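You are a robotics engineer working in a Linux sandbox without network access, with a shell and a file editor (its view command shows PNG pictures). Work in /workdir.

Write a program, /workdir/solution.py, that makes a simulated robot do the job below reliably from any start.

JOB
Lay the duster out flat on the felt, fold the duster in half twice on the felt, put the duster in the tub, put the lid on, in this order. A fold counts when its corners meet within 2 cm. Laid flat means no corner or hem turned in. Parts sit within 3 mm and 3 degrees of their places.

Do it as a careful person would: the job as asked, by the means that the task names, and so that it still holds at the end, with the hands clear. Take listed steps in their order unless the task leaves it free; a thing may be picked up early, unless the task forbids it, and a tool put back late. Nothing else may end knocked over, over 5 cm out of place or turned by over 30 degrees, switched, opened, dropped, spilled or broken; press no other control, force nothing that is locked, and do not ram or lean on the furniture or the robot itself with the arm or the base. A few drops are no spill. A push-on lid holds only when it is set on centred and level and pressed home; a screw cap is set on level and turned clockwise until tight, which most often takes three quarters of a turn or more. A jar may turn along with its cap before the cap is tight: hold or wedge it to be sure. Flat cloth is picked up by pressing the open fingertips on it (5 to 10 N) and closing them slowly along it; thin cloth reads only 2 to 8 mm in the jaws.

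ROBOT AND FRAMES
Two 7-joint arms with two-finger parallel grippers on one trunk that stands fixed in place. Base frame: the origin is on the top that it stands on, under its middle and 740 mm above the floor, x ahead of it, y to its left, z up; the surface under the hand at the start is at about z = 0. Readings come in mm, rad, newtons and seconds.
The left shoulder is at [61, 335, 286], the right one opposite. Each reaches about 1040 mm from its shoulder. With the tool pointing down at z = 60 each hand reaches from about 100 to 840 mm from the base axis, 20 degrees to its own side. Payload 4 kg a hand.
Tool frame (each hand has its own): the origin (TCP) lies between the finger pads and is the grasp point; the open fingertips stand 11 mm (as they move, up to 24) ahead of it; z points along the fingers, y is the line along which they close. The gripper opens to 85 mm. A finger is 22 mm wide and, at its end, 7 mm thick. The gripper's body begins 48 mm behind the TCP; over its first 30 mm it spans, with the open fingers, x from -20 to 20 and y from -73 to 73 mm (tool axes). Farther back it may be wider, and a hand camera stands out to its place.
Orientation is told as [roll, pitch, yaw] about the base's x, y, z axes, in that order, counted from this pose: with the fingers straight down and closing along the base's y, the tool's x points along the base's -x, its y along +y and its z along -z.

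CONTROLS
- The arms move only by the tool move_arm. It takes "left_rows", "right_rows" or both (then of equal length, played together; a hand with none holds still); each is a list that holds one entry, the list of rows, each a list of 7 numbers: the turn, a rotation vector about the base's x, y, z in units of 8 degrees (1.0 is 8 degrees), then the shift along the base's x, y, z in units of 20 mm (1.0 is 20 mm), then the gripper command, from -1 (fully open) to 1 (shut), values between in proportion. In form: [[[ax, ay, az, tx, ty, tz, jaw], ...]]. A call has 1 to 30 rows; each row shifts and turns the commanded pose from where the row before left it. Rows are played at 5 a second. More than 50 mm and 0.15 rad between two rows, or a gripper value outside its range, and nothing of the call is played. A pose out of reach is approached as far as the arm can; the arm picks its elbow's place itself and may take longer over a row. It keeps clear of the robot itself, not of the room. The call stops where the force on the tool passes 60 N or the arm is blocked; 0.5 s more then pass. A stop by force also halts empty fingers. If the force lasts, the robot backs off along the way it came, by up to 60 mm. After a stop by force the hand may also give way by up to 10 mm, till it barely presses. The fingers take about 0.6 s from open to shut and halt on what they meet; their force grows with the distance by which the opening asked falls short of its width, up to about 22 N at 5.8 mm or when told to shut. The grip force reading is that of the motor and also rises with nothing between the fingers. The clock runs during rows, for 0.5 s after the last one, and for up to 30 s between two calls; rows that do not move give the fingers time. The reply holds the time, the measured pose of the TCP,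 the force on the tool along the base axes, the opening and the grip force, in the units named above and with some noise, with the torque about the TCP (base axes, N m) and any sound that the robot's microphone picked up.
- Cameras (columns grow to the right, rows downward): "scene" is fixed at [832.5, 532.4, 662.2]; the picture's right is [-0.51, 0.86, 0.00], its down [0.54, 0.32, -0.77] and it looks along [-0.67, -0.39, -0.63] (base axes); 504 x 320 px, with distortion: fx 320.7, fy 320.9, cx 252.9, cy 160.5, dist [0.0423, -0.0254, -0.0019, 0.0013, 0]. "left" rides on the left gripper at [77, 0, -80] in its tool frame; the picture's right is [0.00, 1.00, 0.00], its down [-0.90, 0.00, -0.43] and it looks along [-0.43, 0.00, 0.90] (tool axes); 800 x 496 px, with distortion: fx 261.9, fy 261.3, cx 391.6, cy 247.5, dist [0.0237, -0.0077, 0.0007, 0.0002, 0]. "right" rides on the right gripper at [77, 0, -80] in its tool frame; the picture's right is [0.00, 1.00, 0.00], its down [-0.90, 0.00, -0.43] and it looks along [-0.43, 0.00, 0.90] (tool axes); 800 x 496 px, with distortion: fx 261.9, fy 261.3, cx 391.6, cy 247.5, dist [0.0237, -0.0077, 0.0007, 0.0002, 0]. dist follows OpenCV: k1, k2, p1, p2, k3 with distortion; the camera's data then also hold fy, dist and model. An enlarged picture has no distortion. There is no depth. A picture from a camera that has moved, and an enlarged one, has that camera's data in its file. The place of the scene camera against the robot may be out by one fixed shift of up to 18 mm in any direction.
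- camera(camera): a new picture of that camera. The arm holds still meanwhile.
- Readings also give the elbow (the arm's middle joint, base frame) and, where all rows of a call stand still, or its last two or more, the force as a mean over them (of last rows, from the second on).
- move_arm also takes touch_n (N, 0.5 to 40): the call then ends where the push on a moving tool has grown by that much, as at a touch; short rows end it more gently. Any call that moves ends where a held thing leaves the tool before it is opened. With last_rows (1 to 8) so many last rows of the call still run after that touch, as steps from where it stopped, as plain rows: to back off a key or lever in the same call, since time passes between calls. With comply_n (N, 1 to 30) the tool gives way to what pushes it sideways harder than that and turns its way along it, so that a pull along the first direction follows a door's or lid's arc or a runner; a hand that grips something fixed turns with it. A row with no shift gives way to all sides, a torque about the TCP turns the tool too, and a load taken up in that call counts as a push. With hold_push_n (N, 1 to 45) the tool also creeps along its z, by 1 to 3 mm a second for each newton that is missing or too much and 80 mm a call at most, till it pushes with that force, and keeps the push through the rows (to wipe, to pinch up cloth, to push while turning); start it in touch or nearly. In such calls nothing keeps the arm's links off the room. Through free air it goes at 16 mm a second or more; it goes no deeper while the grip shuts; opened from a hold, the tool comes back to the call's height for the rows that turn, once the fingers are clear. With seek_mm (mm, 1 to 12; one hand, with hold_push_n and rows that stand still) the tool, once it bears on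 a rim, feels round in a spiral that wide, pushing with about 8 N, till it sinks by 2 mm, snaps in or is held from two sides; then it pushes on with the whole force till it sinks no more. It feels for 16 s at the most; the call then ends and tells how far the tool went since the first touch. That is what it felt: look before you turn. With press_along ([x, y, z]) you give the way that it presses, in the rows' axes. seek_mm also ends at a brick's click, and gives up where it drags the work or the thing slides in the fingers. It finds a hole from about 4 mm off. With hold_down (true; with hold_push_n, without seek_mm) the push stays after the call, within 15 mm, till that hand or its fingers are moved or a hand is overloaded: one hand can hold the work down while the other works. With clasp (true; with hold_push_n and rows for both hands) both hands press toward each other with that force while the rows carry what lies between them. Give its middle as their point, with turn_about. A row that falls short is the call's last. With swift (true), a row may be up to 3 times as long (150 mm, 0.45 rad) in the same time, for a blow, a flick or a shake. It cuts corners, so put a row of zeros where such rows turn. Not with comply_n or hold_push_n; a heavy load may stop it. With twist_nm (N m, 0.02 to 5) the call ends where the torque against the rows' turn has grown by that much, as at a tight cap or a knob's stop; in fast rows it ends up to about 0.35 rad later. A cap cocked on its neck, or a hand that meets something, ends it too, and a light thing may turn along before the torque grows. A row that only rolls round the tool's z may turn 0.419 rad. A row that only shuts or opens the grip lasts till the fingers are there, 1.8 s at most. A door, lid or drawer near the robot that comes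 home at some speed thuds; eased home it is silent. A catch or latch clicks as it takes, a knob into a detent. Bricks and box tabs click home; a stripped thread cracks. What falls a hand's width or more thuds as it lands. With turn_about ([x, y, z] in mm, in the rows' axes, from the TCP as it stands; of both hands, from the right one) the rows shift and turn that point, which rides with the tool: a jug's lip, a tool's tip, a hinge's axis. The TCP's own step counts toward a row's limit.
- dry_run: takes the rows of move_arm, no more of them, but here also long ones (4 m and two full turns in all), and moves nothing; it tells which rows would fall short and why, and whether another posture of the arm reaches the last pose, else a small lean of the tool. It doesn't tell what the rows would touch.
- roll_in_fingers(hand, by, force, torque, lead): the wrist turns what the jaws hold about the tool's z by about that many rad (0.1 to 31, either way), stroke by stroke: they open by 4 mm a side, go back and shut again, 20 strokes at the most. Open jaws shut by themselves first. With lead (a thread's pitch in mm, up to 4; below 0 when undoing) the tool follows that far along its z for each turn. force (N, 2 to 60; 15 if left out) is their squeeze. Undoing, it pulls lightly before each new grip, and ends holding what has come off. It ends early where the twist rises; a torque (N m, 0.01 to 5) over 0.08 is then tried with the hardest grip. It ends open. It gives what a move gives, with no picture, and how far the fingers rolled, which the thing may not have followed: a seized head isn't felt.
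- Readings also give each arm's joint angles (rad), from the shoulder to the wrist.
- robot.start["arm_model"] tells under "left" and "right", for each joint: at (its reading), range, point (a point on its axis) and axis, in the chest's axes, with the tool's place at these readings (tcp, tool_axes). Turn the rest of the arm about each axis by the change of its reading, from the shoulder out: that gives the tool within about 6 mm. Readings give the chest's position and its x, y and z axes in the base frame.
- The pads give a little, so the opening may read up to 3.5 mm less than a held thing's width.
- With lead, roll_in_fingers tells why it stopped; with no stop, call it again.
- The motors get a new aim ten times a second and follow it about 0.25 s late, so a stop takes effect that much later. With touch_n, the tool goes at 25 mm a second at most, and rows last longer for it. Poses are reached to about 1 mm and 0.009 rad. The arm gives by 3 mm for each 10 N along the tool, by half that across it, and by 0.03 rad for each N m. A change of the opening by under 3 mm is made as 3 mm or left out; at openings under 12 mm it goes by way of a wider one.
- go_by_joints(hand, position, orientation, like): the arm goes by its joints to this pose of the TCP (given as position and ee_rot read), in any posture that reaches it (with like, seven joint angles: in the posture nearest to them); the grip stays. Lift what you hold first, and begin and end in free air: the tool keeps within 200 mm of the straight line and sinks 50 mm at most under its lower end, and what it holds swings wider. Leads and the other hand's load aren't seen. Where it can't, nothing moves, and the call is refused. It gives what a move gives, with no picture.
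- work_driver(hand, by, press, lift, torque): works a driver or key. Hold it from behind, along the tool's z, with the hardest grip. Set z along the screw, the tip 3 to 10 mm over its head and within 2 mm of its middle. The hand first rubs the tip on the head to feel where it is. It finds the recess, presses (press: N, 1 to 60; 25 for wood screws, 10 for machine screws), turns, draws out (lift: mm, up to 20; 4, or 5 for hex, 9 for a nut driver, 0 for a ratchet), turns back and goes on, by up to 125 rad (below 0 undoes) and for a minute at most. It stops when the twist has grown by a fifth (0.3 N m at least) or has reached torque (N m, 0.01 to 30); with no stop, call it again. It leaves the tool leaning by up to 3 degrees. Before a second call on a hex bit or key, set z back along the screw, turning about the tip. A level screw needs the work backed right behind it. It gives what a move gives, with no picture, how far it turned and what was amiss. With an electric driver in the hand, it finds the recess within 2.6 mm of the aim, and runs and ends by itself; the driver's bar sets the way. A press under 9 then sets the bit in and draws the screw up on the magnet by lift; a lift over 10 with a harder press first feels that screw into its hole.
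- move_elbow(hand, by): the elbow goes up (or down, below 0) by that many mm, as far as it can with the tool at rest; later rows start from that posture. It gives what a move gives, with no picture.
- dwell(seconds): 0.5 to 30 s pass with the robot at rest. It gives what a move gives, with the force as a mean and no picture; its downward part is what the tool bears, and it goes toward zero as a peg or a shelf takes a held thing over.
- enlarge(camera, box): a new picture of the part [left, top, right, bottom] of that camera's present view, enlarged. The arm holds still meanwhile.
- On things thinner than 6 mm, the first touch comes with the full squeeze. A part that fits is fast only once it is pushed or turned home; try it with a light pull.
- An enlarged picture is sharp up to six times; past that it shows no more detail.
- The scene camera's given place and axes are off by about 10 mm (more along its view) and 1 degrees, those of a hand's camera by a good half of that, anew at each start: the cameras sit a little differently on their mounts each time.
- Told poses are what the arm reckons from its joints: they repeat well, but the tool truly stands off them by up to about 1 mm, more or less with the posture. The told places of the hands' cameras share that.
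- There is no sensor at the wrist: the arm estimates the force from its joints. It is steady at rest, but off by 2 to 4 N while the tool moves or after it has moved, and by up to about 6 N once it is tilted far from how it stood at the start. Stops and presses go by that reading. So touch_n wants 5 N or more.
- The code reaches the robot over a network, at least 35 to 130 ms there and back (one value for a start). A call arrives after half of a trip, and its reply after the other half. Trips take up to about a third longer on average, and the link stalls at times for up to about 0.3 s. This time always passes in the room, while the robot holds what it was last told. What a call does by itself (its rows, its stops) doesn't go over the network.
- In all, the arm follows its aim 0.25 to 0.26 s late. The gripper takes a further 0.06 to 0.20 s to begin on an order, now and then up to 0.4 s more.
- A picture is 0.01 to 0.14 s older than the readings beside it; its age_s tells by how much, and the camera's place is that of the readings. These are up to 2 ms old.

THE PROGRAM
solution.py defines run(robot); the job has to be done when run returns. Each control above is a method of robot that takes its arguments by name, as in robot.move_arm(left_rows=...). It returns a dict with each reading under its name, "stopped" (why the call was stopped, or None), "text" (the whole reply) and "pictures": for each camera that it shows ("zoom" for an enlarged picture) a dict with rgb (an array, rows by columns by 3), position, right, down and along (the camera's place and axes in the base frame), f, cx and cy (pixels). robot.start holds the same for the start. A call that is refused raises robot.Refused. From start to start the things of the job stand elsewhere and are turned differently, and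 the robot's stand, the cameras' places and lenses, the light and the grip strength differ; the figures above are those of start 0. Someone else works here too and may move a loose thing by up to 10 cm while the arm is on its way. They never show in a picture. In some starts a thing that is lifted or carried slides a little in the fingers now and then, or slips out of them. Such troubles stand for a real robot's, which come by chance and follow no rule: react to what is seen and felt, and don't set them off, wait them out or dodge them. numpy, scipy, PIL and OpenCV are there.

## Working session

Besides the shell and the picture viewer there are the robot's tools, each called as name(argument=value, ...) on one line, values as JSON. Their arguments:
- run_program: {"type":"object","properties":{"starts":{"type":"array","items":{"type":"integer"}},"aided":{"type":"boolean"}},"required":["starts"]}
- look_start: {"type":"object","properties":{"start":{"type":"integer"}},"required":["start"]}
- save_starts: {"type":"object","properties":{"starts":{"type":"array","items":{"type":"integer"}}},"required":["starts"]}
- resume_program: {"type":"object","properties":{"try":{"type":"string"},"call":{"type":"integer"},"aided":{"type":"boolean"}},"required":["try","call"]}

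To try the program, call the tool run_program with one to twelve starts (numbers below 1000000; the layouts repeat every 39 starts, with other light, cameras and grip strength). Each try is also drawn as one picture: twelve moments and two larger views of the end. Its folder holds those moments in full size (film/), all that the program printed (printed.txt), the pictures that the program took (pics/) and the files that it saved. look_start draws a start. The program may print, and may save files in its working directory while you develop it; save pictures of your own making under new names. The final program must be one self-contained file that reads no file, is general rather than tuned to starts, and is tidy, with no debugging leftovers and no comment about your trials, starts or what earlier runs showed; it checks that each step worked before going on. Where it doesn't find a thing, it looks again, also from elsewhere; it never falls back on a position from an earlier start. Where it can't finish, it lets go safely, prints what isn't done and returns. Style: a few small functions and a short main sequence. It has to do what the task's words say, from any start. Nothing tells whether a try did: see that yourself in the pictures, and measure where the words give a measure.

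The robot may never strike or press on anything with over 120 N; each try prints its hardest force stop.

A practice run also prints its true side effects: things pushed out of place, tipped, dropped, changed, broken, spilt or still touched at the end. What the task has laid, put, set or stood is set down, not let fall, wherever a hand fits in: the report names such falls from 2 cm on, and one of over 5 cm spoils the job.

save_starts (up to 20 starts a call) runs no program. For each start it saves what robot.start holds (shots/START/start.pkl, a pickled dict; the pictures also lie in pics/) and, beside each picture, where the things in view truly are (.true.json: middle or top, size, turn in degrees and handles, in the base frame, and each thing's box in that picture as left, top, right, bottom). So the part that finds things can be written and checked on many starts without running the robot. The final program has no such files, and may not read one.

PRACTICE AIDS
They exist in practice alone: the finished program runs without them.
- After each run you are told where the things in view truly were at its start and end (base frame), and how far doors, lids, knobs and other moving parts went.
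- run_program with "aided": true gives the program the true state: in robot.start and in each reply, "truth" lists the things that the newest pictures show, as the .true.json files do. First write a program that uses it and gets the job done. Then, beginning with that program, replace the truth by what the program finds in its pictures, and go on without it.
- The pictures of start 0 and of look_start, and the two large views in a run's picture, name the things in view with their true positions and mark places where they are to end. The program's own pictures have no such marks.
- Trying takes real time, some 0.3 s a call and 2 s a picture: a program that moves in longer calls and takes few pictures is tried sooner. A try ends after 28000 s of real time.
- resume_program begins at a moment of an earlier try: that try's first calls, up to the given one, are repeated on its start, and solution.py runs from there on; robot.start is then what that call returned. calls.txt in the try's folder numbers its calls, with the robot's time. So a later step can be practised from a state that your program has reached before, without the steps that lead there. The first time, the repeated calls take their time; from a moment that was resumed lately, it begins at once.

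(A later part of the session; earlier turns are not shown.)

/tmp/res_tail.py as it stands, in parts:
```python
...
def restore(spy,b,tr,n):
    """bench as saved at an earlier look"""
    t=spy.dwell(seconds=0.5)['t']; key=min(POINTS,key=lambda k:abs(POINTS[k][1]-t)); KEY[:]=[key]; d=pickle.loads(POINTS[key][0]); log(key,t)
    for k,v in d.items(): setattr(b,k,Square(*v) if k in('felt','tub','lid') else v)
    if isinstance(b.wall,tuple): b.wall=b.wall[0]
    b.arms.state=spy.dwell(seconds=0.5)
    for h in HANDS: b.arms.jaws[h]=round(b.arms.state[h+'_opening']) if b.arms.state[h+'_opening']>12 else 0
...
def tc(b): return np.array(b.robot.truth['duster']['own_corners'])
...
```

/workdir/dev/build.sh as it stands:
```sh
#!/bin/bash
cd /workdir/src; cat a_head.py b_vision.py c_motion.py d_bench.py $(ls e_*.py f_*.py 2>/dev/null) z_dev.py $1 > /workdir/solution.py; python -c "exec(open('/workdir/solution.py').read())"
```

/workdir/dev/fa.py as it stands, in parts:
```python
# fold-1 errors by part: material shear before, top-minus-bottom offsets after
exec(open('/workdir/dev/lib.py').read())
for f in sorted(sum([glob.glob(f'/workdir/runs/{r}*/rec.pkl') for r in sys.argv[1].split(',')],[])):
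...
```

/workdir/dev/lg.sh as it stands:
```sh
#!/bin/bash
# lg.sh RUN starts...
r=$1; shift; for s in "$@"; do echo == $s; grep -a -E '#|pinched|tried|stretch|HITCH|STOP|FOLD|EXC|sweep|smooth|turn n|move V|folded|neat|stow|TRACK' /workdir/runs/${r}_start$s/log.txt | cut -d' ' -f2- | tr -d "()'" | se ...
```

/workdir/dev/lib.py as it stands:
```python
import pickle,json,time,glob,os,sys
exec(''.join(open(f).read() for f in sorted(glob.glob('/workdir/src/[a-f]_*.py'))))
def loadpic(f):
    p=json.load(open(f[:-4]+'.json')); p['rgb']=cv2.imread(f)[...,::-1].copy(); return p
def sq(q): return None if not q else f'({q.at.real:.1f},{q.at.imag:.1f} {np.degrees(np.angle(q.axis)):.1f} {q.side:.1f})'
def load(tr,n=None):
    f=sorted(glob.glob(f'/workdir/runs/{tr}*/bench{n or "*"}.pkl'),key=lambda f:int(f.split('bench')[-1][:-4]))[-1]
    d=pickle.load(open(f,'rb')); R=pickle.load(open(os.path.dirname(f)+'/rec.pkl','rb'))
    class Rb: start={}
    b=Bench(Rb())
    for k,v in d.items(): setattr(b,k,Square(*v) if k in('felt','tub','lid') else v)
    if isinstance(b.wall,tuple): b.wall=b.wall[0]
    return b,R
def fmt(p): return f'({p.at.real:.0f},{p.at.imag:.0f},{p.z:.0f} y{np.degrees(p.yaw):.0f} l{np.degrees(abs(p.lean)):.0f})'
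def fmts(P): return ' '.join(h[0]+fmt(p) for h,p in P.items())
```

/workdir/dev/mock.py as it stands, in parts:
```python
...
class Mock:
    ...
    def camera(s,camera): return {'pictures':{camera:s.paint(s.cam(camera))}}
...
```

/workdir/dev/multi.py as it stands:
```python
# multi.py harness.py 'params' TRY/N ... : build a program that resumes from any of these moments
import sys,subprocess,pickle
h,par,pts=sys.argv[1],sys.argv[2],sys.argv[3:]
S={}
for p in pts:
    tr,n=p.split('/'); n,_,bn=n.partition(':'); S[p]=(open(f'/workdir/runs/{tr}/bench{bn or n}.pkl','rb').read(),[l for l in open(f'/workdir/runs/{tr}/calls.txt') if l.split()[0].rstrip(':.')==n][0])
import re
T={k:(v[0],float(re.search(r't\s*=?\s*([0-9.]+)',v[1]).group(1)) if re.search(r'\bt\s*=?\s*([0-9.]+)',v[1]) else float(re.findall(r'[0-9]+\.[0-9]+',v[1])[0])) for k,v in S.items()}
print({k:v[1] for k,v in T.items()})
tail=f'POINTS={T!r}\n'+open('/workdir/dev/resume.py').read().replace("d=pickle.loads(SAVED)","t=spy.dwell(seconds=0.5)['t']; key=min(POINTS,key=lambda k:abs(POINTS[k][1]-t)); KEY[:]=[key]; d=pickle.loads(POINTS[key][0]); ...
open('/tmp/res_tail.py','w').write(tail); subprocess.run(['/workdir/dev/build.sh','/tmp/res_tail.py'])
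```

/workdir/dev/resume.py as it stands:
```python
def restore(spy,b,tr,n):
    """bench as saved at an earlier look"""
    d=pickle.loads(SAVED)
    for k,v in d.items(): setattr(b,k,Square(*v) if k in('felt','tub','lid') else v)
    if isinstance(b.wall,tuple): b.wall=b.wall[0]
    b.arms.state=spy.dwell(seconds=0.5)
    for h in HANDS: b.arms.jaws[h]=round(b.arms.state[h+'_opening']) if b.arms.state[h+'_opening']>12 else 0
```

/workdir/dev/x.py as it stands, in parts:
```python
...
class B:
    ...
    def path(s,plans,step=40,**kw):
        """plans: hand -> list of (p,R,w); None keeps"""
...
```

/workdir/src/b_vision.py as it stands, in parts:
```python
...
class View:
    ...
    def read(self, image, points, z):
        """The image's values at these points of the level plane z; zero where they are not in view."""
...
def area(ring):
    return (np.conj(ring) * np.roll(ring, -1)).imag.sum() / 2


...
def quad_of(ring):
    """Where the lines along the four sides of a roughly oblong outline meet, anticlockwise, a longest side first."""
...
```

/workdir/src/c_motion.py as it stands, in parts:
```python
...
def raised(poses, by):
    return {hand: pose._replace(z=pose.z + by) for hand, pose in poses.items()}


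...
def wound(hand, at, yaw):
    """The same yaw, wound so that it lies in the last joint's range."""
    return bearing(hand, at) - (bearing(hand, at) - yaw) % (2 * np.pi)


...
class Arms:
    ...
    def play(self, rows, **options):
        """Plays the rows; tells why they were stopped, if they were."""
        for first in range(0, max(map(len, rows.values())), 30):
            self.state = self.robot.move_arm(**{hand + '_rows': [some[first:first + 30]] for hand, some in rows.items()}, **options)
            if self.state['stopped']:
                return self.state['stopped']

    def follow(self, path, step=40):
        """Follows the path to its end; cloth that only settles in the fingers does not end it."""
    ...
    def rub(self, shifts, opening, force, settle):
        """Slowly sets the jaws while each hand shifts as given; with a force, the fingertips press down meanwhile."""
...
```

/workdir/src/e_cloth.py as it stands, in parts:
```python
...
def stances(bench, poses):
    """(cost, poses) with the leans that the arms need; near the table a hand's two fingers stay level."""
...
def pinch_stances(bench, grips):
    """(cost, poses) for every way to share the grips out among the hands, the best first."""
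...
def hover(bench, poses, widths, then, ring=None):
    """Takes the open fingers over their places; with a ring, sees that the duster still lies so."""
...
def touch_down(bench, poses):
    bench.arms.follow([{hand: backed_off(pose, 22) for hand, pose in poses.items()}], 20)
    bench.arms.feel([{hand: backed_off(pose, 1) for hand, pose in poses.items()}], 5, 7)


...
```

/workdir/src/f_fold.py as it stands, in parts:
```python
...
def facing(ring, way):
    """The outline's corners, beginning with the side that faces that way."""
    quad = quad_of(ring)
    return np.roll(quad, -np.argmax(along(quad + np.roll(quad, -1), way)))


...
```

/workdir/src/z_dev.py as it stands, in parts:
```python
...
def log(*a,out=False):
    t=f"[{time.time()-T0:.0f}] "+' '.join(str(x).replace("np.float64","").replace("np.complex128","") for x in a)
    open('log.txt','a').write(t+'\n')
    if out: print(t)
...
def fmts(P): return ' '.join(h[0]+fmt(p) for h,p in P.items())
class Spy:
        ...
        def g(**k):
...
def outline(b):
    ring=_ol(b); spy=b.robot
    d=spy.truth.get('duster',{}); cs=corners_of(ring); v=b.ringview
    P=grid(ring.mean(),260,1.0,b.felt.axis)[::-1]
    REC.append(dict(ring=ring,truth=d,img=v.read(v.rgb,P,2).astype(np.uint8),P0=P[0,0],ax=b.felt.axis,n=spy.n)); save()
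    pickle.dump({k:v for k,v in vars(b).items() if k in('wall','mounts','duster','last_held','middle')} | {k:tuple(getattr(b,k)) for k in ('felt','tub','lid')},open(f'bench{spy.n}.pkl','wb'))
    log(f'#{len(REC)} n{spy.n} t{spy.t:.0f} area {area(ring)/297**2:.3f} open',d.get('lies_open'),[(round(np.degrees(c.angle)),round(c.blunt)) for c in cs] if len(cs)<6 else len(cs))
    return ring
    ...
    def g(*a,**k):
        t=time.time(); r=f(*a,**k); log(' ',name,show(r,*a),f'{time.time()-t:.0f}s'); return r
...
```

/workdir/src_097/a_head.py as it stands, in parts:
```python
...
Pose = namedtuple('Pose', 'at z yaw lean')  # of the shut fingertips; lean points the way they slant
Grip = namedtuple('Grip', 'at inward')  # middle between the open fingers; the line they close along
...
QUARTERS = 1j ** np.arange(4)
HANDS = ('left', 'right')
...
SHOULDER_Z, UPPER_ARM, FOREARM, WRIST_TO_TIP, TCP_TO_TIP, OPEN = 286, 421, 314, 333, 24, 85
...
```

View /workdir/view/m.png

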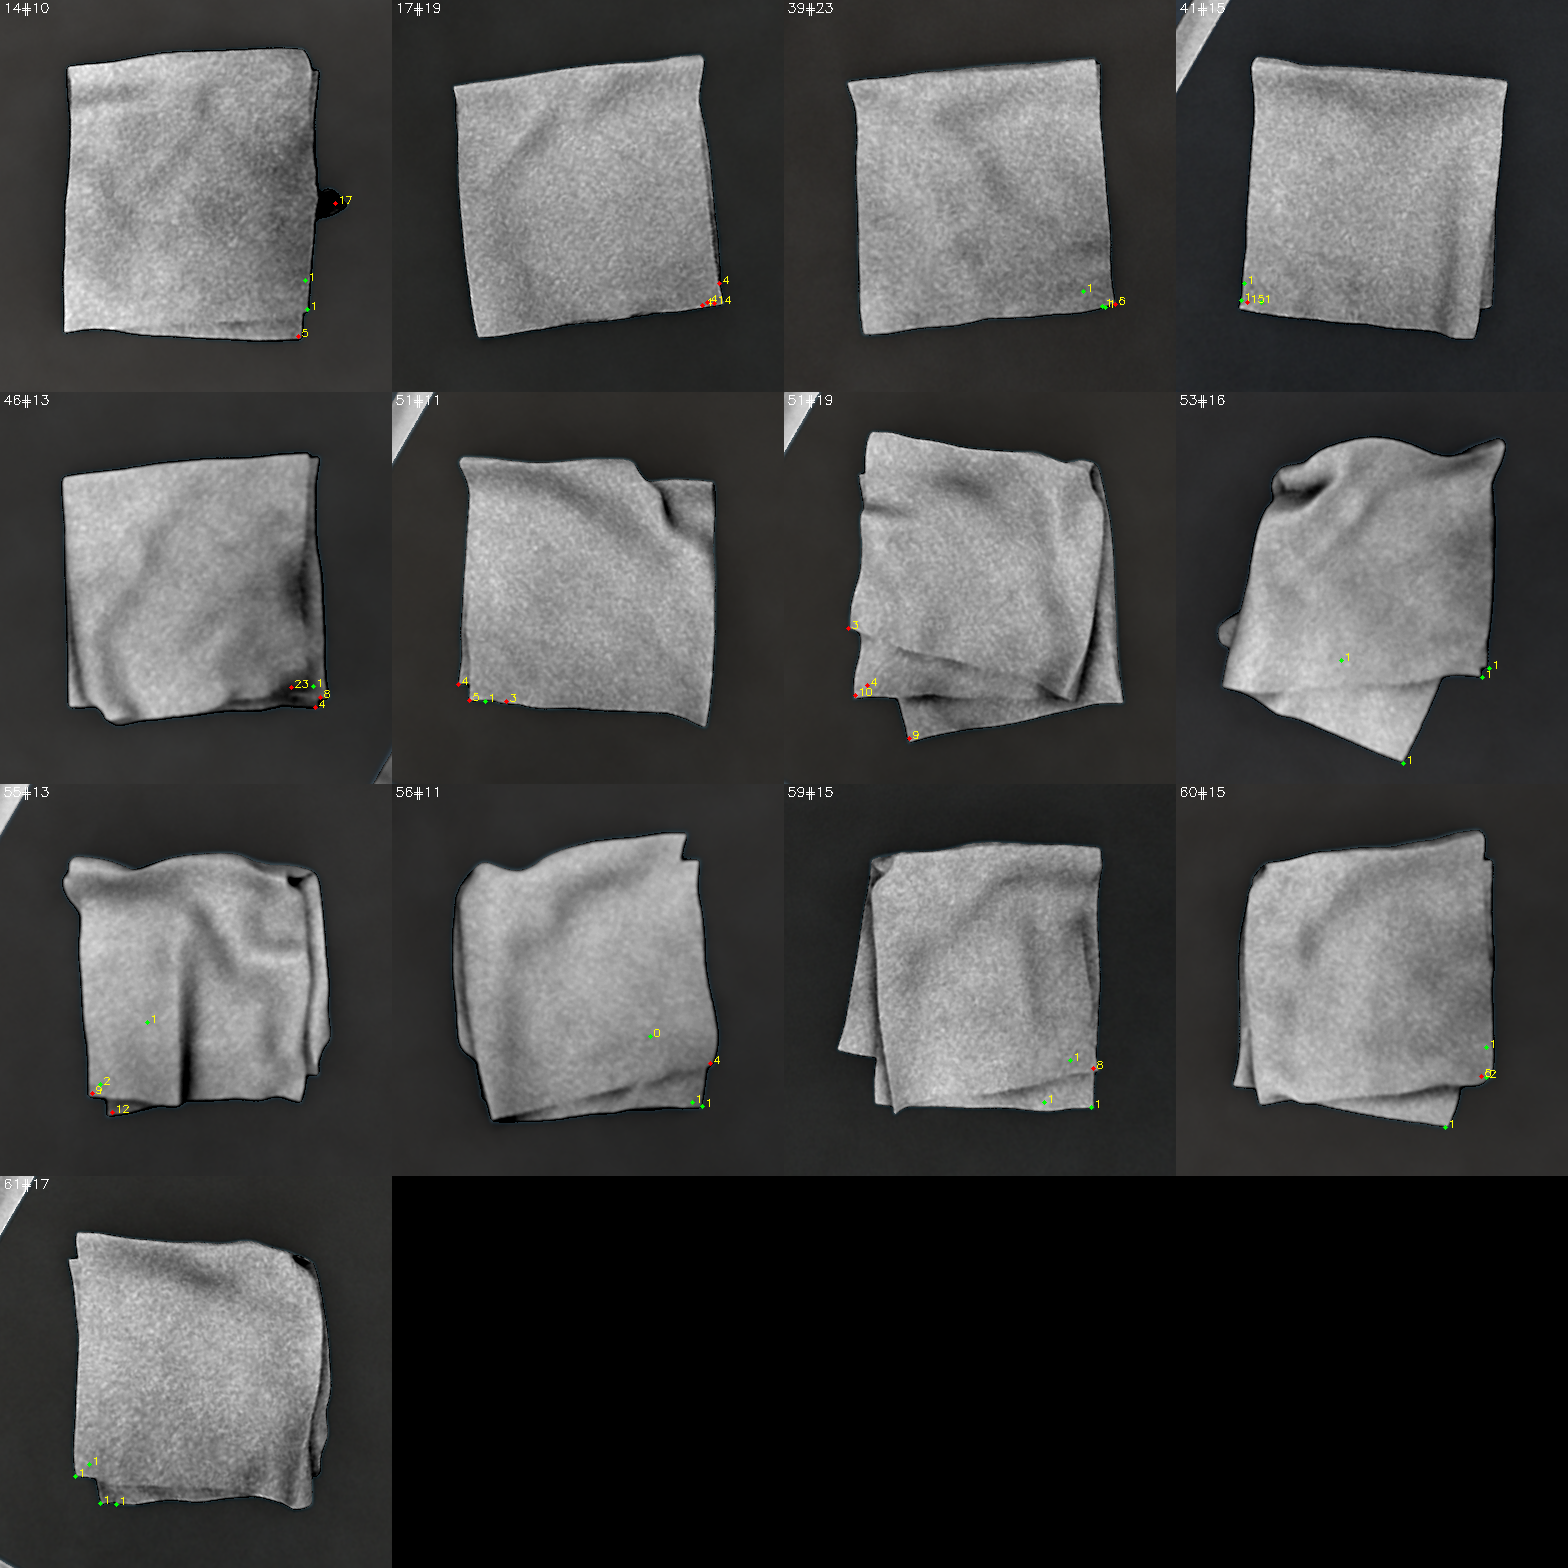

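```bash
cd /workdir; cat > /tmp/a.py <<'E'
exec(open('/workdir/dev/lib.py').read())
ims=[]
for s in (41,39,46,51,53,55,56,59,60,61):
    fs=sorted(glob.glob(f'/workdir/runs/098_start{s}/pics/*.png'))
    sc=[i for i,f in enumerate(fs) if 'scene' in f and i>8]
    # second crease picture
    cand=[i for i in sc if 'zoom' not in fs[i-1] and 'zoom' not in fs[i-2] and 'scene' not in fs[i-1]] 
    print(s,[os.path.basename(fs[i]) for i in sc])
    i=sc[2] if s==61 else sc[1]
    j=i-1
    while 'left' not in fs[j]: j-=1
    im=cv2.imread(fs[j])[60:400,170:630].astype(np.float32)
    m=im[...,2]-im[...,0]>50; g=im[...,1]; g=np.clip((g-np.median(g[m]))*2.5+150,0,255); o=np.where(m[...,None],g[...,None],im*0.8).astype(np.uint8).copy()
    o=cv2.resize(o,None,fx=0.8,fy=0.8,interpolation=cv2.INTER_AREA)
    cv2.putText(o,f'{s} {os.path.basename(fs[j])}',(3,12),0,0.45,(0,255,255),1); ims.append(o)
n=4
while len(ims)%n: ims.append(ims[0]*0)
cv2.imwrite('/workdir/view/m.png',np.vstack([np.hstack(ims[i:i+n]) for i in range(0,len(ims),n)]))
E
python /tmp/a.py; grep -a -h -A4 'folded? 297 1' runs/098_start{41,53,55,60,61}/log.txt | grep -a -E 'best_fold|pinched' | cut -c1-200
```

```text
41 ['350_scene.png', '372_scene.png']
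39 ['497_scene.png', '540_scene.png', '558_scene.png']
46 ['297_scene.png', '321_scene.png', '340_scene.png']
51 ['244_scene.png', '267_scene.png', '418_scene.png', '440_scene.png']
53 ['317_scene.png', '339_scene.png']
55 ['298_scene.png', '320_scene.png']
56 ['246_scene.png', '268_scene.png']
59 ['350_scene.png', '373_scene.png']
60 ['381_scene.png', '403_scene.png']
61 ['166_scene.png', '435_scene.png', '457_scene.png']
[1067]   best_fold r(472,265,0 y-258 l17) l(456,342,0 y-78 l7) -> r(544,179,11 y-255 l17) l(523,256,11 y-75 l7) 0s
[1105]   pinched n 321 [('l', 3.6, (2.6), 9.9)]
[931]   best_fold r(464,278,0 y13 l17) l(541,295,0 y-167 l7) -> r(422,326,11 y15 l17) l(498,347,11 y-165 l7) 0s
[961]   pinched n 291 [('l', 1.9, (1.6), 7.9)]
[994]   best_fold r(477,266,0 y-254 l17) l(455,342,0 y-74 l7) -> r(545,180,11 y-255 l17) l(524,256,11 y-75 l7) 0s
[1028]   pinched n 274 [('l', 1.7, (2.4), 8.4)]
[1242]   best_fold r(458,270,0 y15 l17) l(535,290,0 y-165 l7) -> r(418,325,11 y15 l17) l(495,346,11 y-165 l7) 1s
[1280]   pinched n 350 [('l', 4.1, (1.9), 8.1)]
[1543]   best_fold r(479,265,0 y-253 l17) l(456,340,0 y-73 l7) -> r(544,180,11 y-255 l17) l(524,256,11 y-75 l7) 0s
[1580]   pinched n 403 [('l', 2.0, (2.3), 7.7)]
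```

View /workdir/view/m.png

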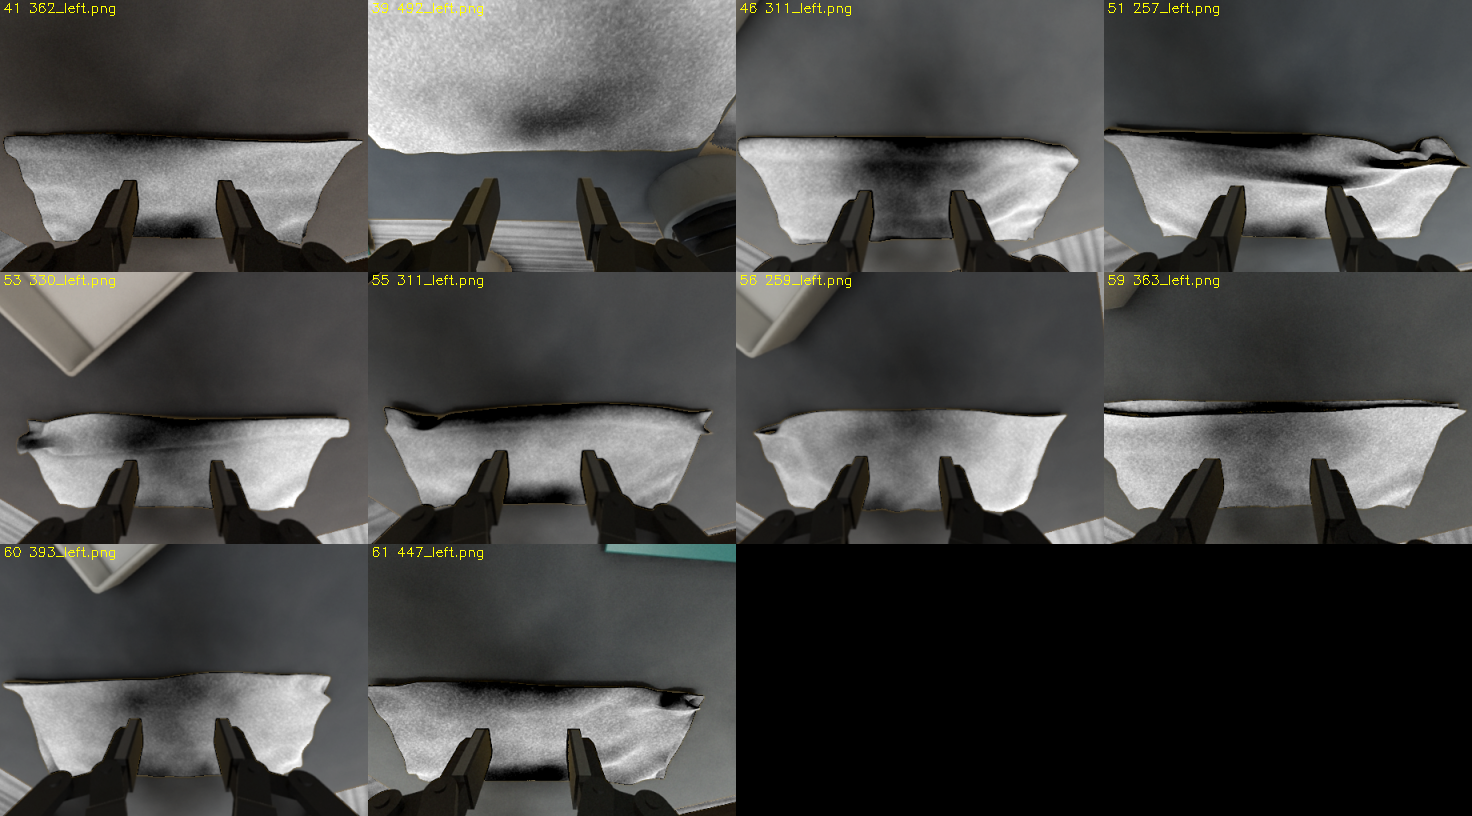

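```bash
cd /workdir; cat > dev/s1.py <<'E'
def slide(bench, ends, shifts, way, force):
    arms=bench.arms
    cost, poses = min((stances(bench, {hand: Pose(at, 0, wound(hand, at, np.angle(way * turn)), 0j) for hand, at, turn in zip(hands, ends, turns)})
                       for hands, turns in product(permutations(HANDS,len(ends)), product(QUARTERS, repeat=len(ends)))), key=cost_of)
    log('slide',round(cost,1),fmts(poses))
    hover(bench, poses, (0, 0), ())
    touch_down(bench, poses)
    arms.rub(dict(zip(poses, shifts)), 0, force, 4)
    arms.follow([raised(arms.poses(poses), 60)], 25)
def test(spy,b):
    restore(spy,b,0,0); way=np.exp(1j*np.radians(105)); ring=b.outline(); o=ring.mean()
    def show(tag,look=False):
        ring=b.outline() if look else b.robot.camera(camera='scene')
        C=tc(b); Z=(C@[1,1j,0]-o)/way; log(tag,[(round(z.imag),round(z.real),int(c[2])) for z,c in zip(Z,C)],'spine',np.round(((facing(ring,way)[:2]-o)/way).real) if look else '',out=True); return C@[1,1j,0]
    P=show('start'); Z=(P-o)/way; L=np.argsort(Z.imag); b0,t0,b1,t1=L
    ins=[way*(28+28j),way*(28-28j)]
    slide(b,[P[t0]+ins[0],P[t1]+ins[1]],[-13j*way]*2,way,4); P=show('across -13',True)
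    slide(b,[P[t0]+ins[0]+way*75,P[t1]+ins[1]+way*75],[13*way]*2,way,4); P=show('near spine +13',True)
    slide(b,[P[t0]+ins[0],P[t1]+ins[1]],[-15*way]*2,way,4); P=show('pull -15',True)
    slide(b,[P[t0]+ins[0]],[P[b0]-P[t0]],way,7); P=show('one 0 7N')
    slide(b,[P[t1]+ins[1]],[P[b1]-P[t1]],way,2); P=show('one 1 2N',True)
E
python dev/multi.py s1.py '' 098_start61/145
```

```text
{'098_start61/145': 285.3}
```

resume_program(try="098_start61", call=145, aided=true)

```text
start 61: the program ran to its end; ended at 431 s after 89 calls; force stops 0; side effects: none; picture: runs/099_start61/film.png
truly, at the start (base frame, mm): duster middle [190.0, 95.0, 16.0], its own corners [[292.0, 111.0, 1.0], [260.0, 24.0, 6.0], [116.0, 127.0, 1.0], [179.0, 187.0, 1.0]], 27% lying open; felt top [474.0, 276.0, 0.0], turned 45.0 degrees; duster tub top [773.0, 429.0, 4.0], turned 51.0 degrees; tub middle [773.0, 429.0, 25.0], turned 51.0 degrees; tub lid middle [538.0, 570.0, 17.0], turned -167.0 degrees
truly, at the end (base frame, mm): duster middle [501.0, 301.0, 3.0], its own corners [[665.0, 290.0, 2.0], [655.0, 276.0, 3.0], [380.0, 186.0, 1.0], [390.0, 204.0, 1.0]], 50% lying open; felt top [474.0, 276.0, 0.0], turned 45.0 degrees; duster tub top [773.0, 429.0, 4.0], turned 51.0 degrees; tub middle [773.0, 429.0, 25.0], turned 51.0 degrees; tub lid middle [538.0, 570.0, 17.0], turned -167.0 degrees
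[327] start [(-160, -50, 1), (-148, -64, 2), (145, -74, 1), (131, -60, 1)] spine 
[367] across -13 [(-173, -51, 1), (-160, -65, 3), (133, -73, 1), (118, -60, 1)] spine [72. 76.]
[420] near spine +13 [(-174, -36, 2), (-161, -46, 3), (133, -61, 1), (119, -47, 1)] spine [90. 88.]
[463] pull -15 [(-174, -51, 2), (-162, -62, 4), (132, -76, 1), (118, -62, 1)] spine [74. 74.]
[501] one 0 7N [(-188, -42, 2), (-174, -54, 3), (119, -79, 1), (105, -65, 1)] spine 
[527] one 1 2N [(-187, -43, 2), (-174, -54, 3), (115, -70, 1), (100, -55, 1)] spine [85. 80.]
[527] end t 431.1 calls 89 [(0.49), (0.5), (0.5), (0.5), (0.5)]
```

```bash
cd /workdir; cat dev/rec.py | head -30; PACK=1 W=270 C=6 python dev/rec.py 098 61:6-13,44:8-11,44:14-18,49:10-14 2>&1 | tail -3; bash dev/lg.sh 098 61 44 | cut -c1-150
```

```text
# rec.py RUN starts [first last] : montage of recorded looks
exec(open('/workdir/dev/lib.py').read())
run=sys.argv[1]; W=int(os.environ.get('W',250)); cols=int(os.environ.get('C',8)); ims=[]
for s in sys.argv[2].split(','):
    s,_,sel=s.partition(':')
    R=pickle.load(open(glob.glob(f'/workdir/runs/{run}_*start{s}*/rec.pkl')[0] if s else glob.glob(f'/workdir/runs/{run}*/rec.pkl')[0],'rb')); idx=list(range(len(R)))
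    if sel: a,_,b=sel.partition('-'); idx=idx[int(a)-1:int(b or a)]
    for i in idx:
        r=R[i]; im=np.ascontiguousarray(r['img'][...,::-1]); n=im.shape[0]
        im=np.clip((im.astype(float)-30)*1.35,0,255).astype(np.uint8)
        px=lambda p:(int(round(((p-r['P0'])/r['ax']).real)),int(round(-((p-r['P0'])/r['ax']).imag)))
        for k,c in enumerate(r['truth'].get('own_corners',[])): cv2.circle(im,px(complex(*c[:2])),7,(0,0,255),2)
        for g in r.get('grips',[]): cv2.drawMarker(im,px(g),(255,0,0),cv2.MARKER_CROSS,22,3)
        m=r['ring'].mean(); x,y=px(m); h=int(os.environ.get('H',235)); im=cv2.copyMakeBorder(im,400,400,400,400,0)[y+400-h:y+400+h,x+400-h:x+400+h]
        im=cv2.resize(im,(W,W),interpolation=cv2.INTER_AREA); cv2.putText(im,f"{s}#{i+1} {area(r['ring'])/297**2:.2f} {r.get('tag','')}",(3,13),0,0.45,(255,255,255),1); ims.append(im)
    while len(ims)%cols and not os.environ.get('PACK'): ims.append(np.zeros((W,W,3),np.uint8))
while len(ims)%cols: ims.append(np.zeros((W,W,3),np.uint8))
cv2.imwrite('/workdir/view/m.png',np.vstack([np.hstack(ims[i:i+cols]) for i in range(0,len(ims),cols)]))
== 61

#1 n22 t34 0.251 V3 d6.1 28 [l 8.0 r 7.3] tried [l 2.4 r 1.6] st 0 146->263 2.4 1.6 
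#2 n46 t88 0.556 V3 d1.3 55 [l 6.2 r 8.6] tried [r 2.0 l 2.0] st 0 214->235 2.0 2.0 
#3 n71 t134 0.922 smooth n 71 
#4 n104 t195 0.943 smooth n 104 
#5 n129 t244 0.954 136 [l 9.3 r 9.9] 
#6 n145 t285 0.490 folded? 297 0 n145 len 150 wid 314 way 105 [18 291] [-160 -63 145 -74] V3 d1.2 151 [l 6.9 r 8.2] tried [r 2.4 l 2.0] st 0 233->240 
#7 n171 t337 0.465 V3 d1.3 177 [l 6.9 r 7.2] tried [l 2.8 r 2.0] st 0 236->240 2.8 2.0 
#8 n196 t383 0.465 V3 d1.4 201 [l 5.7 r 7.6] tried [r 2.0 l 2.0] st 0 218->225 2.4 2.0 
#9 n220 t423 0.459 V3 d1.3 225 [l 6.1 r 7.3] tried [l 2.8 r 2.8] st 0 224->237 2.8 2.8 
#10 n244 t465 0.461 V3 d1.5 250 [l 5.8 r 7.7] tried [r 2.4 l 2.0] st 0 215->221 2.0 2.0 
#11 n269 t508 0.466 V3 d2.8 274 [l 7.8 r 7.0] tried [l 2.8 r 2.0] st 0 228->240 2.8 2.0 
#12 n293 t550 0.477 V3 d2.3 302 [l 6.5 r 9.5] tried [r 2.0 l 1.6] st 0 207->219 1.6 2.0 
#13 n318 t599 0.942 sweep n 318 9 sweep n 335 19 
#14 n354 t659 0.950 smooth n 354 
#15 n380 t705 0.958 387 [l 8.8 r 9.4] 
#16 n396 t751 0.494 folded? 297 1 n396 len 150 wid 310 way 105 [10 294] [-157 -60 145 -76] 403 [l 7.7] 
#17 n417 t805 0.251 folded? 148 1 n417 len 157 wid 158 way 15 [24 9] [-71 -55 -47 -78] hitch: pinch missed some layers [run run fold_and_stow stow] 42
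#18 n436 t833 0.256 folded? 148 0 n436 len 159 wid 163 way 15 [25 9] [-75 -54 -51 -78] folded? 297 0 n436 len 153 wid 164 way 105 [25 9] [54 -75 78 -5
#19 n453 t863 0.259 V3 d13.1 458 [l 7.0] tried [l 2.0] LIMIT 
== 44

#1 n32 t55 0.254 V3 d7.6 38 [l 6.8 r 6.3] tried [r 2.3 l 3.2] hitch: there is no way to lay duster from this hold [fold_and_stow flatten spread hang] 
#2 n48 t91 0.252 V3 d16.4 55 [l 7.3] tried [l 2.3] 
#3 n66 t137 0.384 V3 d3.3 71 [l 6.7 r 7.0] tried [l 2.3 r 2.0] st 0 169->191 2.3 2.0 
#4 n87 t179 0.838 V3 d0.8 92 [l 6.3 r 6.4] tried [r 2.0 l 2.0] st 0 234->242 2.0 2.3 
#5 n108 t218 0.921 sweep n 108 11 sweep n 124 18 
#6 n145 t275 0.938 smooth n 145 
#7 n171 t321 0.954 178 [l 9.0 r 8.7] 
#8 n187 t358 0.478 folded? 297 0 n187 len 150 wid 312 way 15 [14 295] [-157 -61 149 -68] V3 d2.6 193 [l 8.1 r 6.7] tried [r 2.3 l 2.3] st 0 236->258 2
#9 n209 t399 0.502 V3 d3.8 214 [l 8.0 r 8.0] tried [l 2.0 r 2.0] st 0 244->266 2.0 2.0 
#10 n229 t439 0.424 V3 d3.6 239 [l 7.8 r 9.5] tried [r 2.0 l 2.3] st 0 189->216 2.3 2.0 
#11 n255 t500 0.934 sweep n 255 16 sweep n 271 17 sweep n 287 13 
#12 n308 t586 0.966 smooth n 308 
#13 n335 t640 0.975 342 [l 7.7 r 10.2] 
#14 n351 t679 0.512 folded? 297 0 n351 len 150 wid 318 way 15 [285 35] [-160 -65 148 -50] V3 d3.1 357 [l 7.7 r 7.6] tried [r 2.0 l 2.3] st 0 241->264 
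#15 n374 t720 0.534 V3 d0.9 383 [l 7.1 r 9.2] tried [l 2.3 r 2.0] st 0 230->247 2.3 2.0 
#16 n402 t773 0.419 V3 d3.9 407 [l 7.0 r 7.0] tried [r 2.9 l 2.9] st 0 211->231 2.9 2.9 
#17 n426 t816 0.506 V3 d3.0 431 [l 7.7 r 6.7] tried [l 2.3 r 2.0] st 0 225->235 2.3 2.0 
#18 n450 t861 0.512 V3 d2.9 456 [l 5.3 r 6.9] tried [r 2.3 l 2.9] st 0 226->233 2.9 2.3 LIMIT 
```

View /workdir/view/m.png

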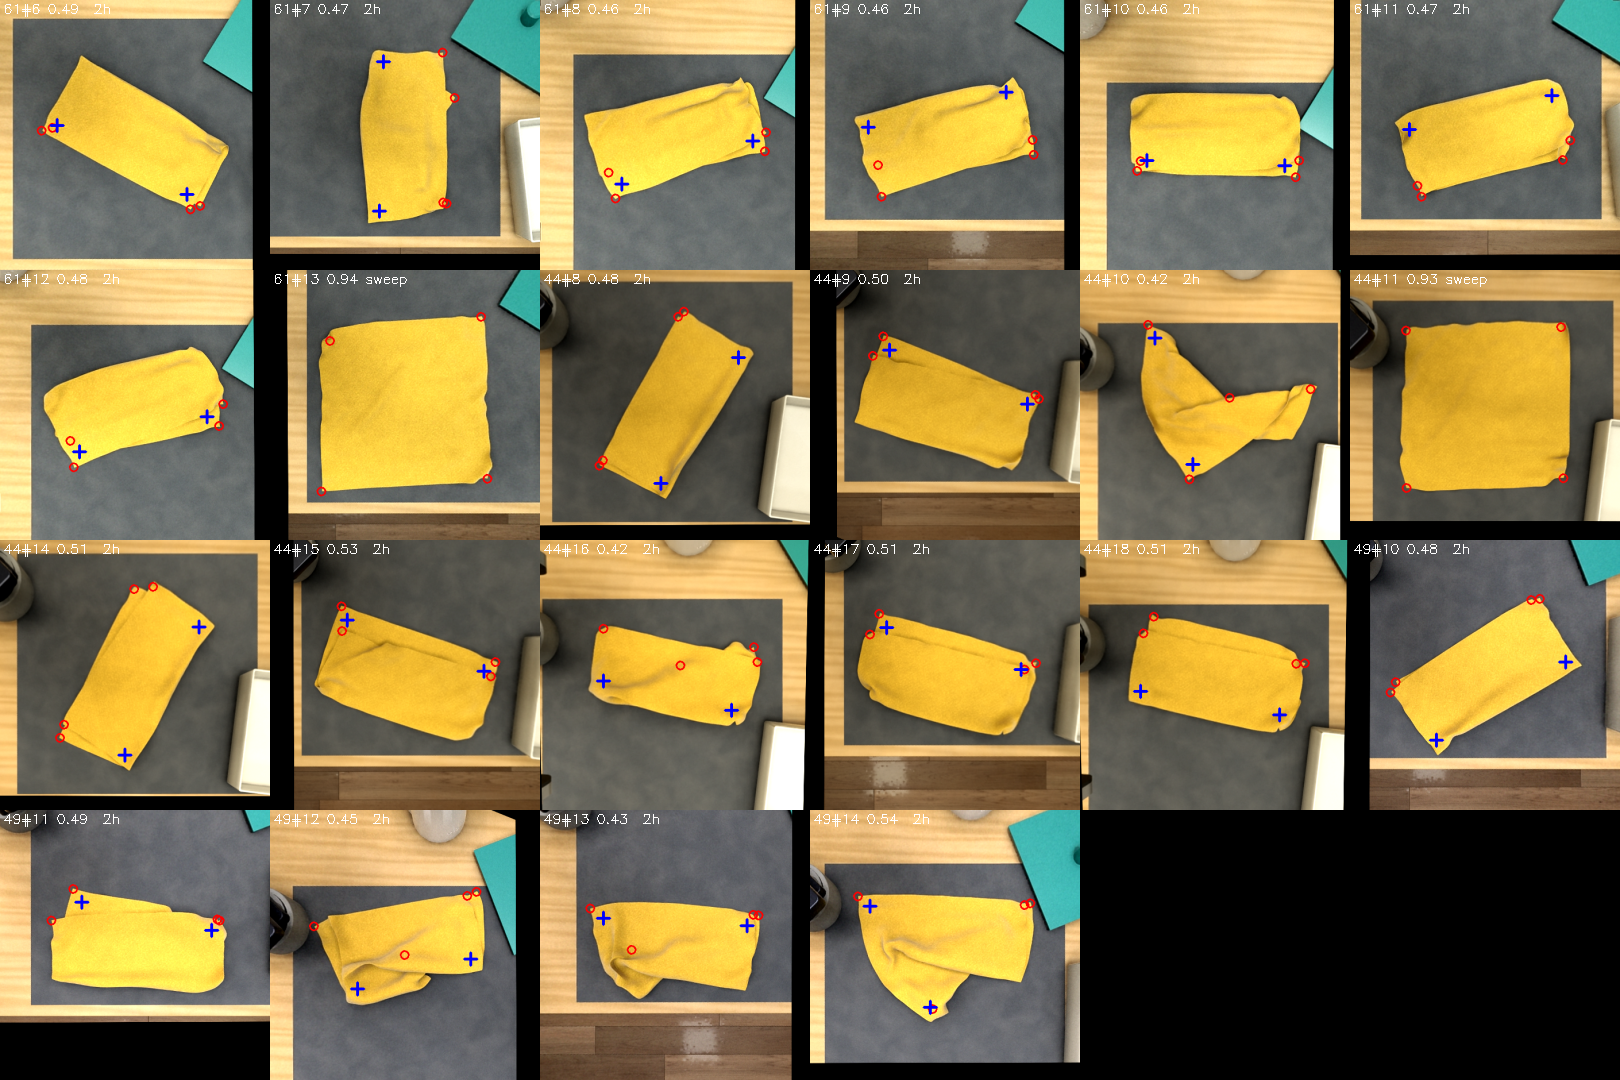

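```bash
cd /workdir; cat > dev/hc.py <<'E'
# held / tail corners after two-hand lays that end open
exec(open('/workdir/dev/lib.py').read())
H=[];T=[]
for f in sorted(sum([glob.glob(f'/workdir/runs/{r}*/rec.pkl') for r in sys.argv[1].split(',')],[])):
    R=pickle.load(open(f,'rb'))
    for i,r in enumerate(R[1:],1):
        p=R[i-1]
        if '2h' not in p.get('tag','') or 'turn' in p['tag'] or area(r['ring'])<0.84*297**2 or not r['truth'].get('own_corners'): continue
        held=pickle.load(open(os.path.dirname(f)+f'/bench{r["n"]}.pkl','rb'))['last_held']
        q=quad_of(r['ring']); C=np.array(r['truth']['own_corners']); Z=C@[1,1j,0]; out=[]
        for c in q:
            k=np.argmin(abs(Z-c)); h=min(abs(c-a) for a in held)<100
            (H if h else T).append(np.hypot(abs(Z[k]-c),0)); out.append(('H' if h else 't')+f'{abs(Z[k]-c):.0f}/{C[k,2]:.0f}')
        print(f.split('/')[3][4:],i+1,f'{area(p["ring"])/297**2:.2f}->{area(r["ring"])/297**2:.2f}',*sorted(out))
for n,a in (('held',H),('tail',T)): a=np.array(a); print(n,len(a),[(t,round((a<t).mean(),2)) for t in (6,10,15,25,40)])
E
python dev/hc.py 098 | awk '{printf "%s   ", $0; if (NR%2==0) print ""}'
```

```text
start39 7 0.80->0.92 H41/1 H6/2 t10/2 t22/13   start39 12 0.94->0.92 H12/4 H39/1 t6/1 t6/2   
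start39 13 0.92->0.94 H12/1 H20/2 t45/1 t9/1   start39 17 0.97->0.98 H4/1 H7/4 t3/1 t9/1   
start41 3 0.54->0.87 H11/1 H58/1 t4/1 t9/2   start41 5 0.90->0.94 H32/1 H5/2 t42/1 t8/1   
start41 11 0.71->0.97 H10/19 H13/7 t5/1 t7/13   start44 5 0.84->0.92 H9/1 H9/1 t25/1 t6/1   
start44 11 0.42->0.93 H15/1 H16/4 t22/15 t6/1   start46 7 0.69->0.87 H36/1 H36/21 t1/1 t3/1   
start46 9 0.88->0.94 H3/1 H5/1 t23/20 t7/1   start46 16 0.45->0.88 H16/1 H20/1 t46/1 t6/1   
start46 21 0.53->0.94 H3/1 H41/1 t14/23 t19/29   start49 7 0.57->0.94 H13/1 H6/1 t11/16 t5/1   
start49 15 0.54->0.86 H22/1 H47/12 t10/1 t43/1   start49 16 0.86->0.88 H26/1 H5/1 t12/1 t25/9   
start49 18 0.63->0.94 H16/16 H18/18 t12/11 t33/1   start49 20 0.97->0.95 H3/9 H4/1 t10/12 t19/1   
start51 8 0.81->0.94 H1/1 H8/2 t4/1 t4/1   start51 16 0.62->0.93 H5/1 H7/1 t5/1 t8/12   
start53 3 0.55->0.90 H25/1 H3/1 t3/1 t8/1   start53 4 0.90->0.90 H24/1 H6/1 t3/1 t8/1   
start53 5 0.90->0.90 H24/1 H6/1 t3/1 t8/1   start53 6 0.90->0.88 H19/1 H36/1 t5/1 t6/1   
start53 7 0.88->0.97 H2/1 H6/1 t24/12 t9/1   start53 12 0.97->0.97 H5/1 H6/1 t26/11 t4/1   
start53 24 0.66->0.86 H24/1 H41/1 t4/11 t64/1   start55 4 0.75->0.88 H14/1 H77/1 t23/1 t5/2   
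start55 6 0.90->0.92 H2/3 H40/1 t7/1 t83/1   start55 9 0.72->0.98 H21/21 H4/1 t6/8 t8/8   
start55 17 0.29->0.93 H2/5 H32/1 t15/18 t8/1   start55 22 0.96->0.96 H14/1 H3/1 t20/1 t5/14   
start56 4 0.49->0.90 H42/1 H74/3 t17/1 t5/1   start56 6 0.92->0.94 H10/4 H46/3 t4/1 t6/1   
start56 15 0.52->0.91 H23/3 H43/4 t14/13 t23/19   start56 17 0.93->0.94 H12/1 H34/1 t14/13 t38/1   
start56 19 0.95->0.96 H14/1 H3/1 t12/13 t18/5   start59 5 0.71->0.94 H14/1 H2/9 t27/1 t3/1   
start59 7 0.95->0.94 H8/1 H8/1 t2/8 t24/1   start59 11 0.69->0.97 H15/12 H6/7 t3/1 t55/20   
start59 21 0.73->0.90 H3/1 H39/1 t41/1 t5/2   start60 6 0.72->0.88 H32/2 H49/1 t18/5 t39/1   
start60 11 0.76->0.95 H12/1 H2/2 t11/1 t13/7   start61 3 0.56->0.92 H3/1 H9/2 t4/7 t8/1   
start61 13 0.48->0.94 H1/1 H7/1 t31/15 t8/1   held 90 [(6, np.float64(0.3)), (10, np.float64(0.44)), (15, np.float64(0.6)), (25, np.float64(0.74)), (40, np.float64(0.88))]   
tail 90 [(6, np.float64(0.32)), (10, np.float64(0.54)), (15, np.float64(0.68)), (25, np.float64(0.83)), (40, np.float64(0.91))]   
```

```bash
cd /workdir; cat > dev/s1.py <<'E'
def slide(bench, ends, shifts, way, force, widths=(0,0)):
    arms=bench.arms
    cost, poses = min((stances(bench, {hand: Pose(at, 0, wound(hand, at, np.angle(way * turn)), 0j) for hand, at, turn in zip(hands, ends, turns)})
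                       for hands, turns in product(permutations(HANDS,len(ends)), product((1,-1), repeat=len(ends)))), key=cost_of)
    log('slide',round(cost,1),fmts(poses))
    hover(bench, poses, widths, ())
    touch_down(bench, poses)
    rows={}
    for h,sh,w in zip(poses,shifts,widths):
        steps=np.r_[[0]*5,[sh/8]*8,0,0]+0.12*(-1)**np.arange(15)
        rows[h]=[[0,0,0,s.real/20,s.imag/20,0,1-2*w/OPEN] for s in steps+0j]
    arms.play(rows,hold_push_n=force)
    arms.follow([raised(arms.poses(poses), 60)], 25)
def nip(b,pin,u,w0,w1,force):
    """one finger pins at pin; the other starts w0 from it (direction -u) and closes to w1"""
    arms=b.arms
    cost,poses=pinch_stances(b,[Grip(pin-u*w0/2,u)])[0]
    hover(b,poses,[w0],()); touch_down(b,poses)
    arms.rub({h:u*(w0-w1)/2 for h in poses},w1,force,5)
    arms.follow([raised(arms.poses(poses), 60)], 25)
def test(spy,b):
    restore(spy,b,0,0); way=np.exp(1j*np.radians(105)); ring=b.outline(); o=ring.mean()
    def show(tag,look=False):
        ring=b.outline() if look else b.robot.camera(camera='scene')
        C=tc(b); Z=(C@[1,1j,0]-o)/way; log(tag,[(round(z.imag),round(z.real),int(c[2])) for z,c in zip(Z,C)],out=True); return C@[1,1j,0]
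    P=show('start'); Z=(P-o)/way; L=np.argsort(Z.imag); b0,t0,b1,t1=L
    nip(b,P[b0]+way*(14+5j),-1j*way,50,36,6); P=show('nip across 14',True)
    slide(b,[o+way*(55+60j),o+way*(-45-60j)],[0,-15j*way],way,6,(80,0)); P=show('spine pin, across -15',True)
    slide(b,[o+way*(55+60j),o+way*(-45-60j)],[0,20j*way],way,6,(80,0)); P=show('spine pin, across +20',True)
E
python dev/multi.py s1.py '' 098_start61/145
```

```text
{'098_start61/145': 285.3}
```

resume_program(try="098_start61", call=145, aided=true)

```text
start 61: the program ran to its end; ended at 364 s after 43 calls; force stops 0; side effects: none; picture: runs/100_start61/film.png
truly, at the start (base frame, mm): duster middle [190.0, 95.0, 16.0], its own corners [[292.0, 111.0, 1.0], [260.0, 24.0, 6.0], [116.0, 127.0, 1.0], [179.0, 187.0, 1.0]], 27% lying open; felt top [474.0, 276.0, 0.0], turned 45.0 degrees; duster tub top [773.0, 429.0, 4.0], turned 51.0 degrees; tub middle [773.0, 429.0, 25.0], turned 51.0 degrees; tub lid middle [538.0, 570.0, 17.0], turned -167.0 degrees
truly, at the end (base frame, mm): duster middle [492.0, 291.0, 4.0], its own corners [[656.0, 295.0, 2.0], [639.0, 262.0, 1.0], [380.0, 174.0, 1.0], [389.0, 187.0, 1.0]], 50% lying open; felt top [474.0, 276.0, 0.0], turned 45.0 degrees; duster tub top [773.0, 429.0, 4.0], turned 51.0 degrees; tub middle [773.0, 429.0, 25.0], turned 51.0 degrees; tub lid middle [538.0, 570.0, 17.0], turned -167.0 degrees
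[6] start [(-160, -50, 1), (-148, -64, 2), (145, -74, 1), (131, -60, 1)]
[25] nip across 14 [(-174, -48, 2), (-159, -64, 2), (132, -80, 1), (119, -66, 1)]
[66] spine pin, across -15 [(-181, -35, 1), (-171, -50, 2), (117, -81, 1), (106, -71, 1)]
[87] spine pin, across +20 [(-180, -36, 2), (-155, -63, 1), (118, -81, 1), (106, -71, 1)]
[87] end t 364.2 calls 43 [(0.49), (0.5), (0.49), (0.49)]
```

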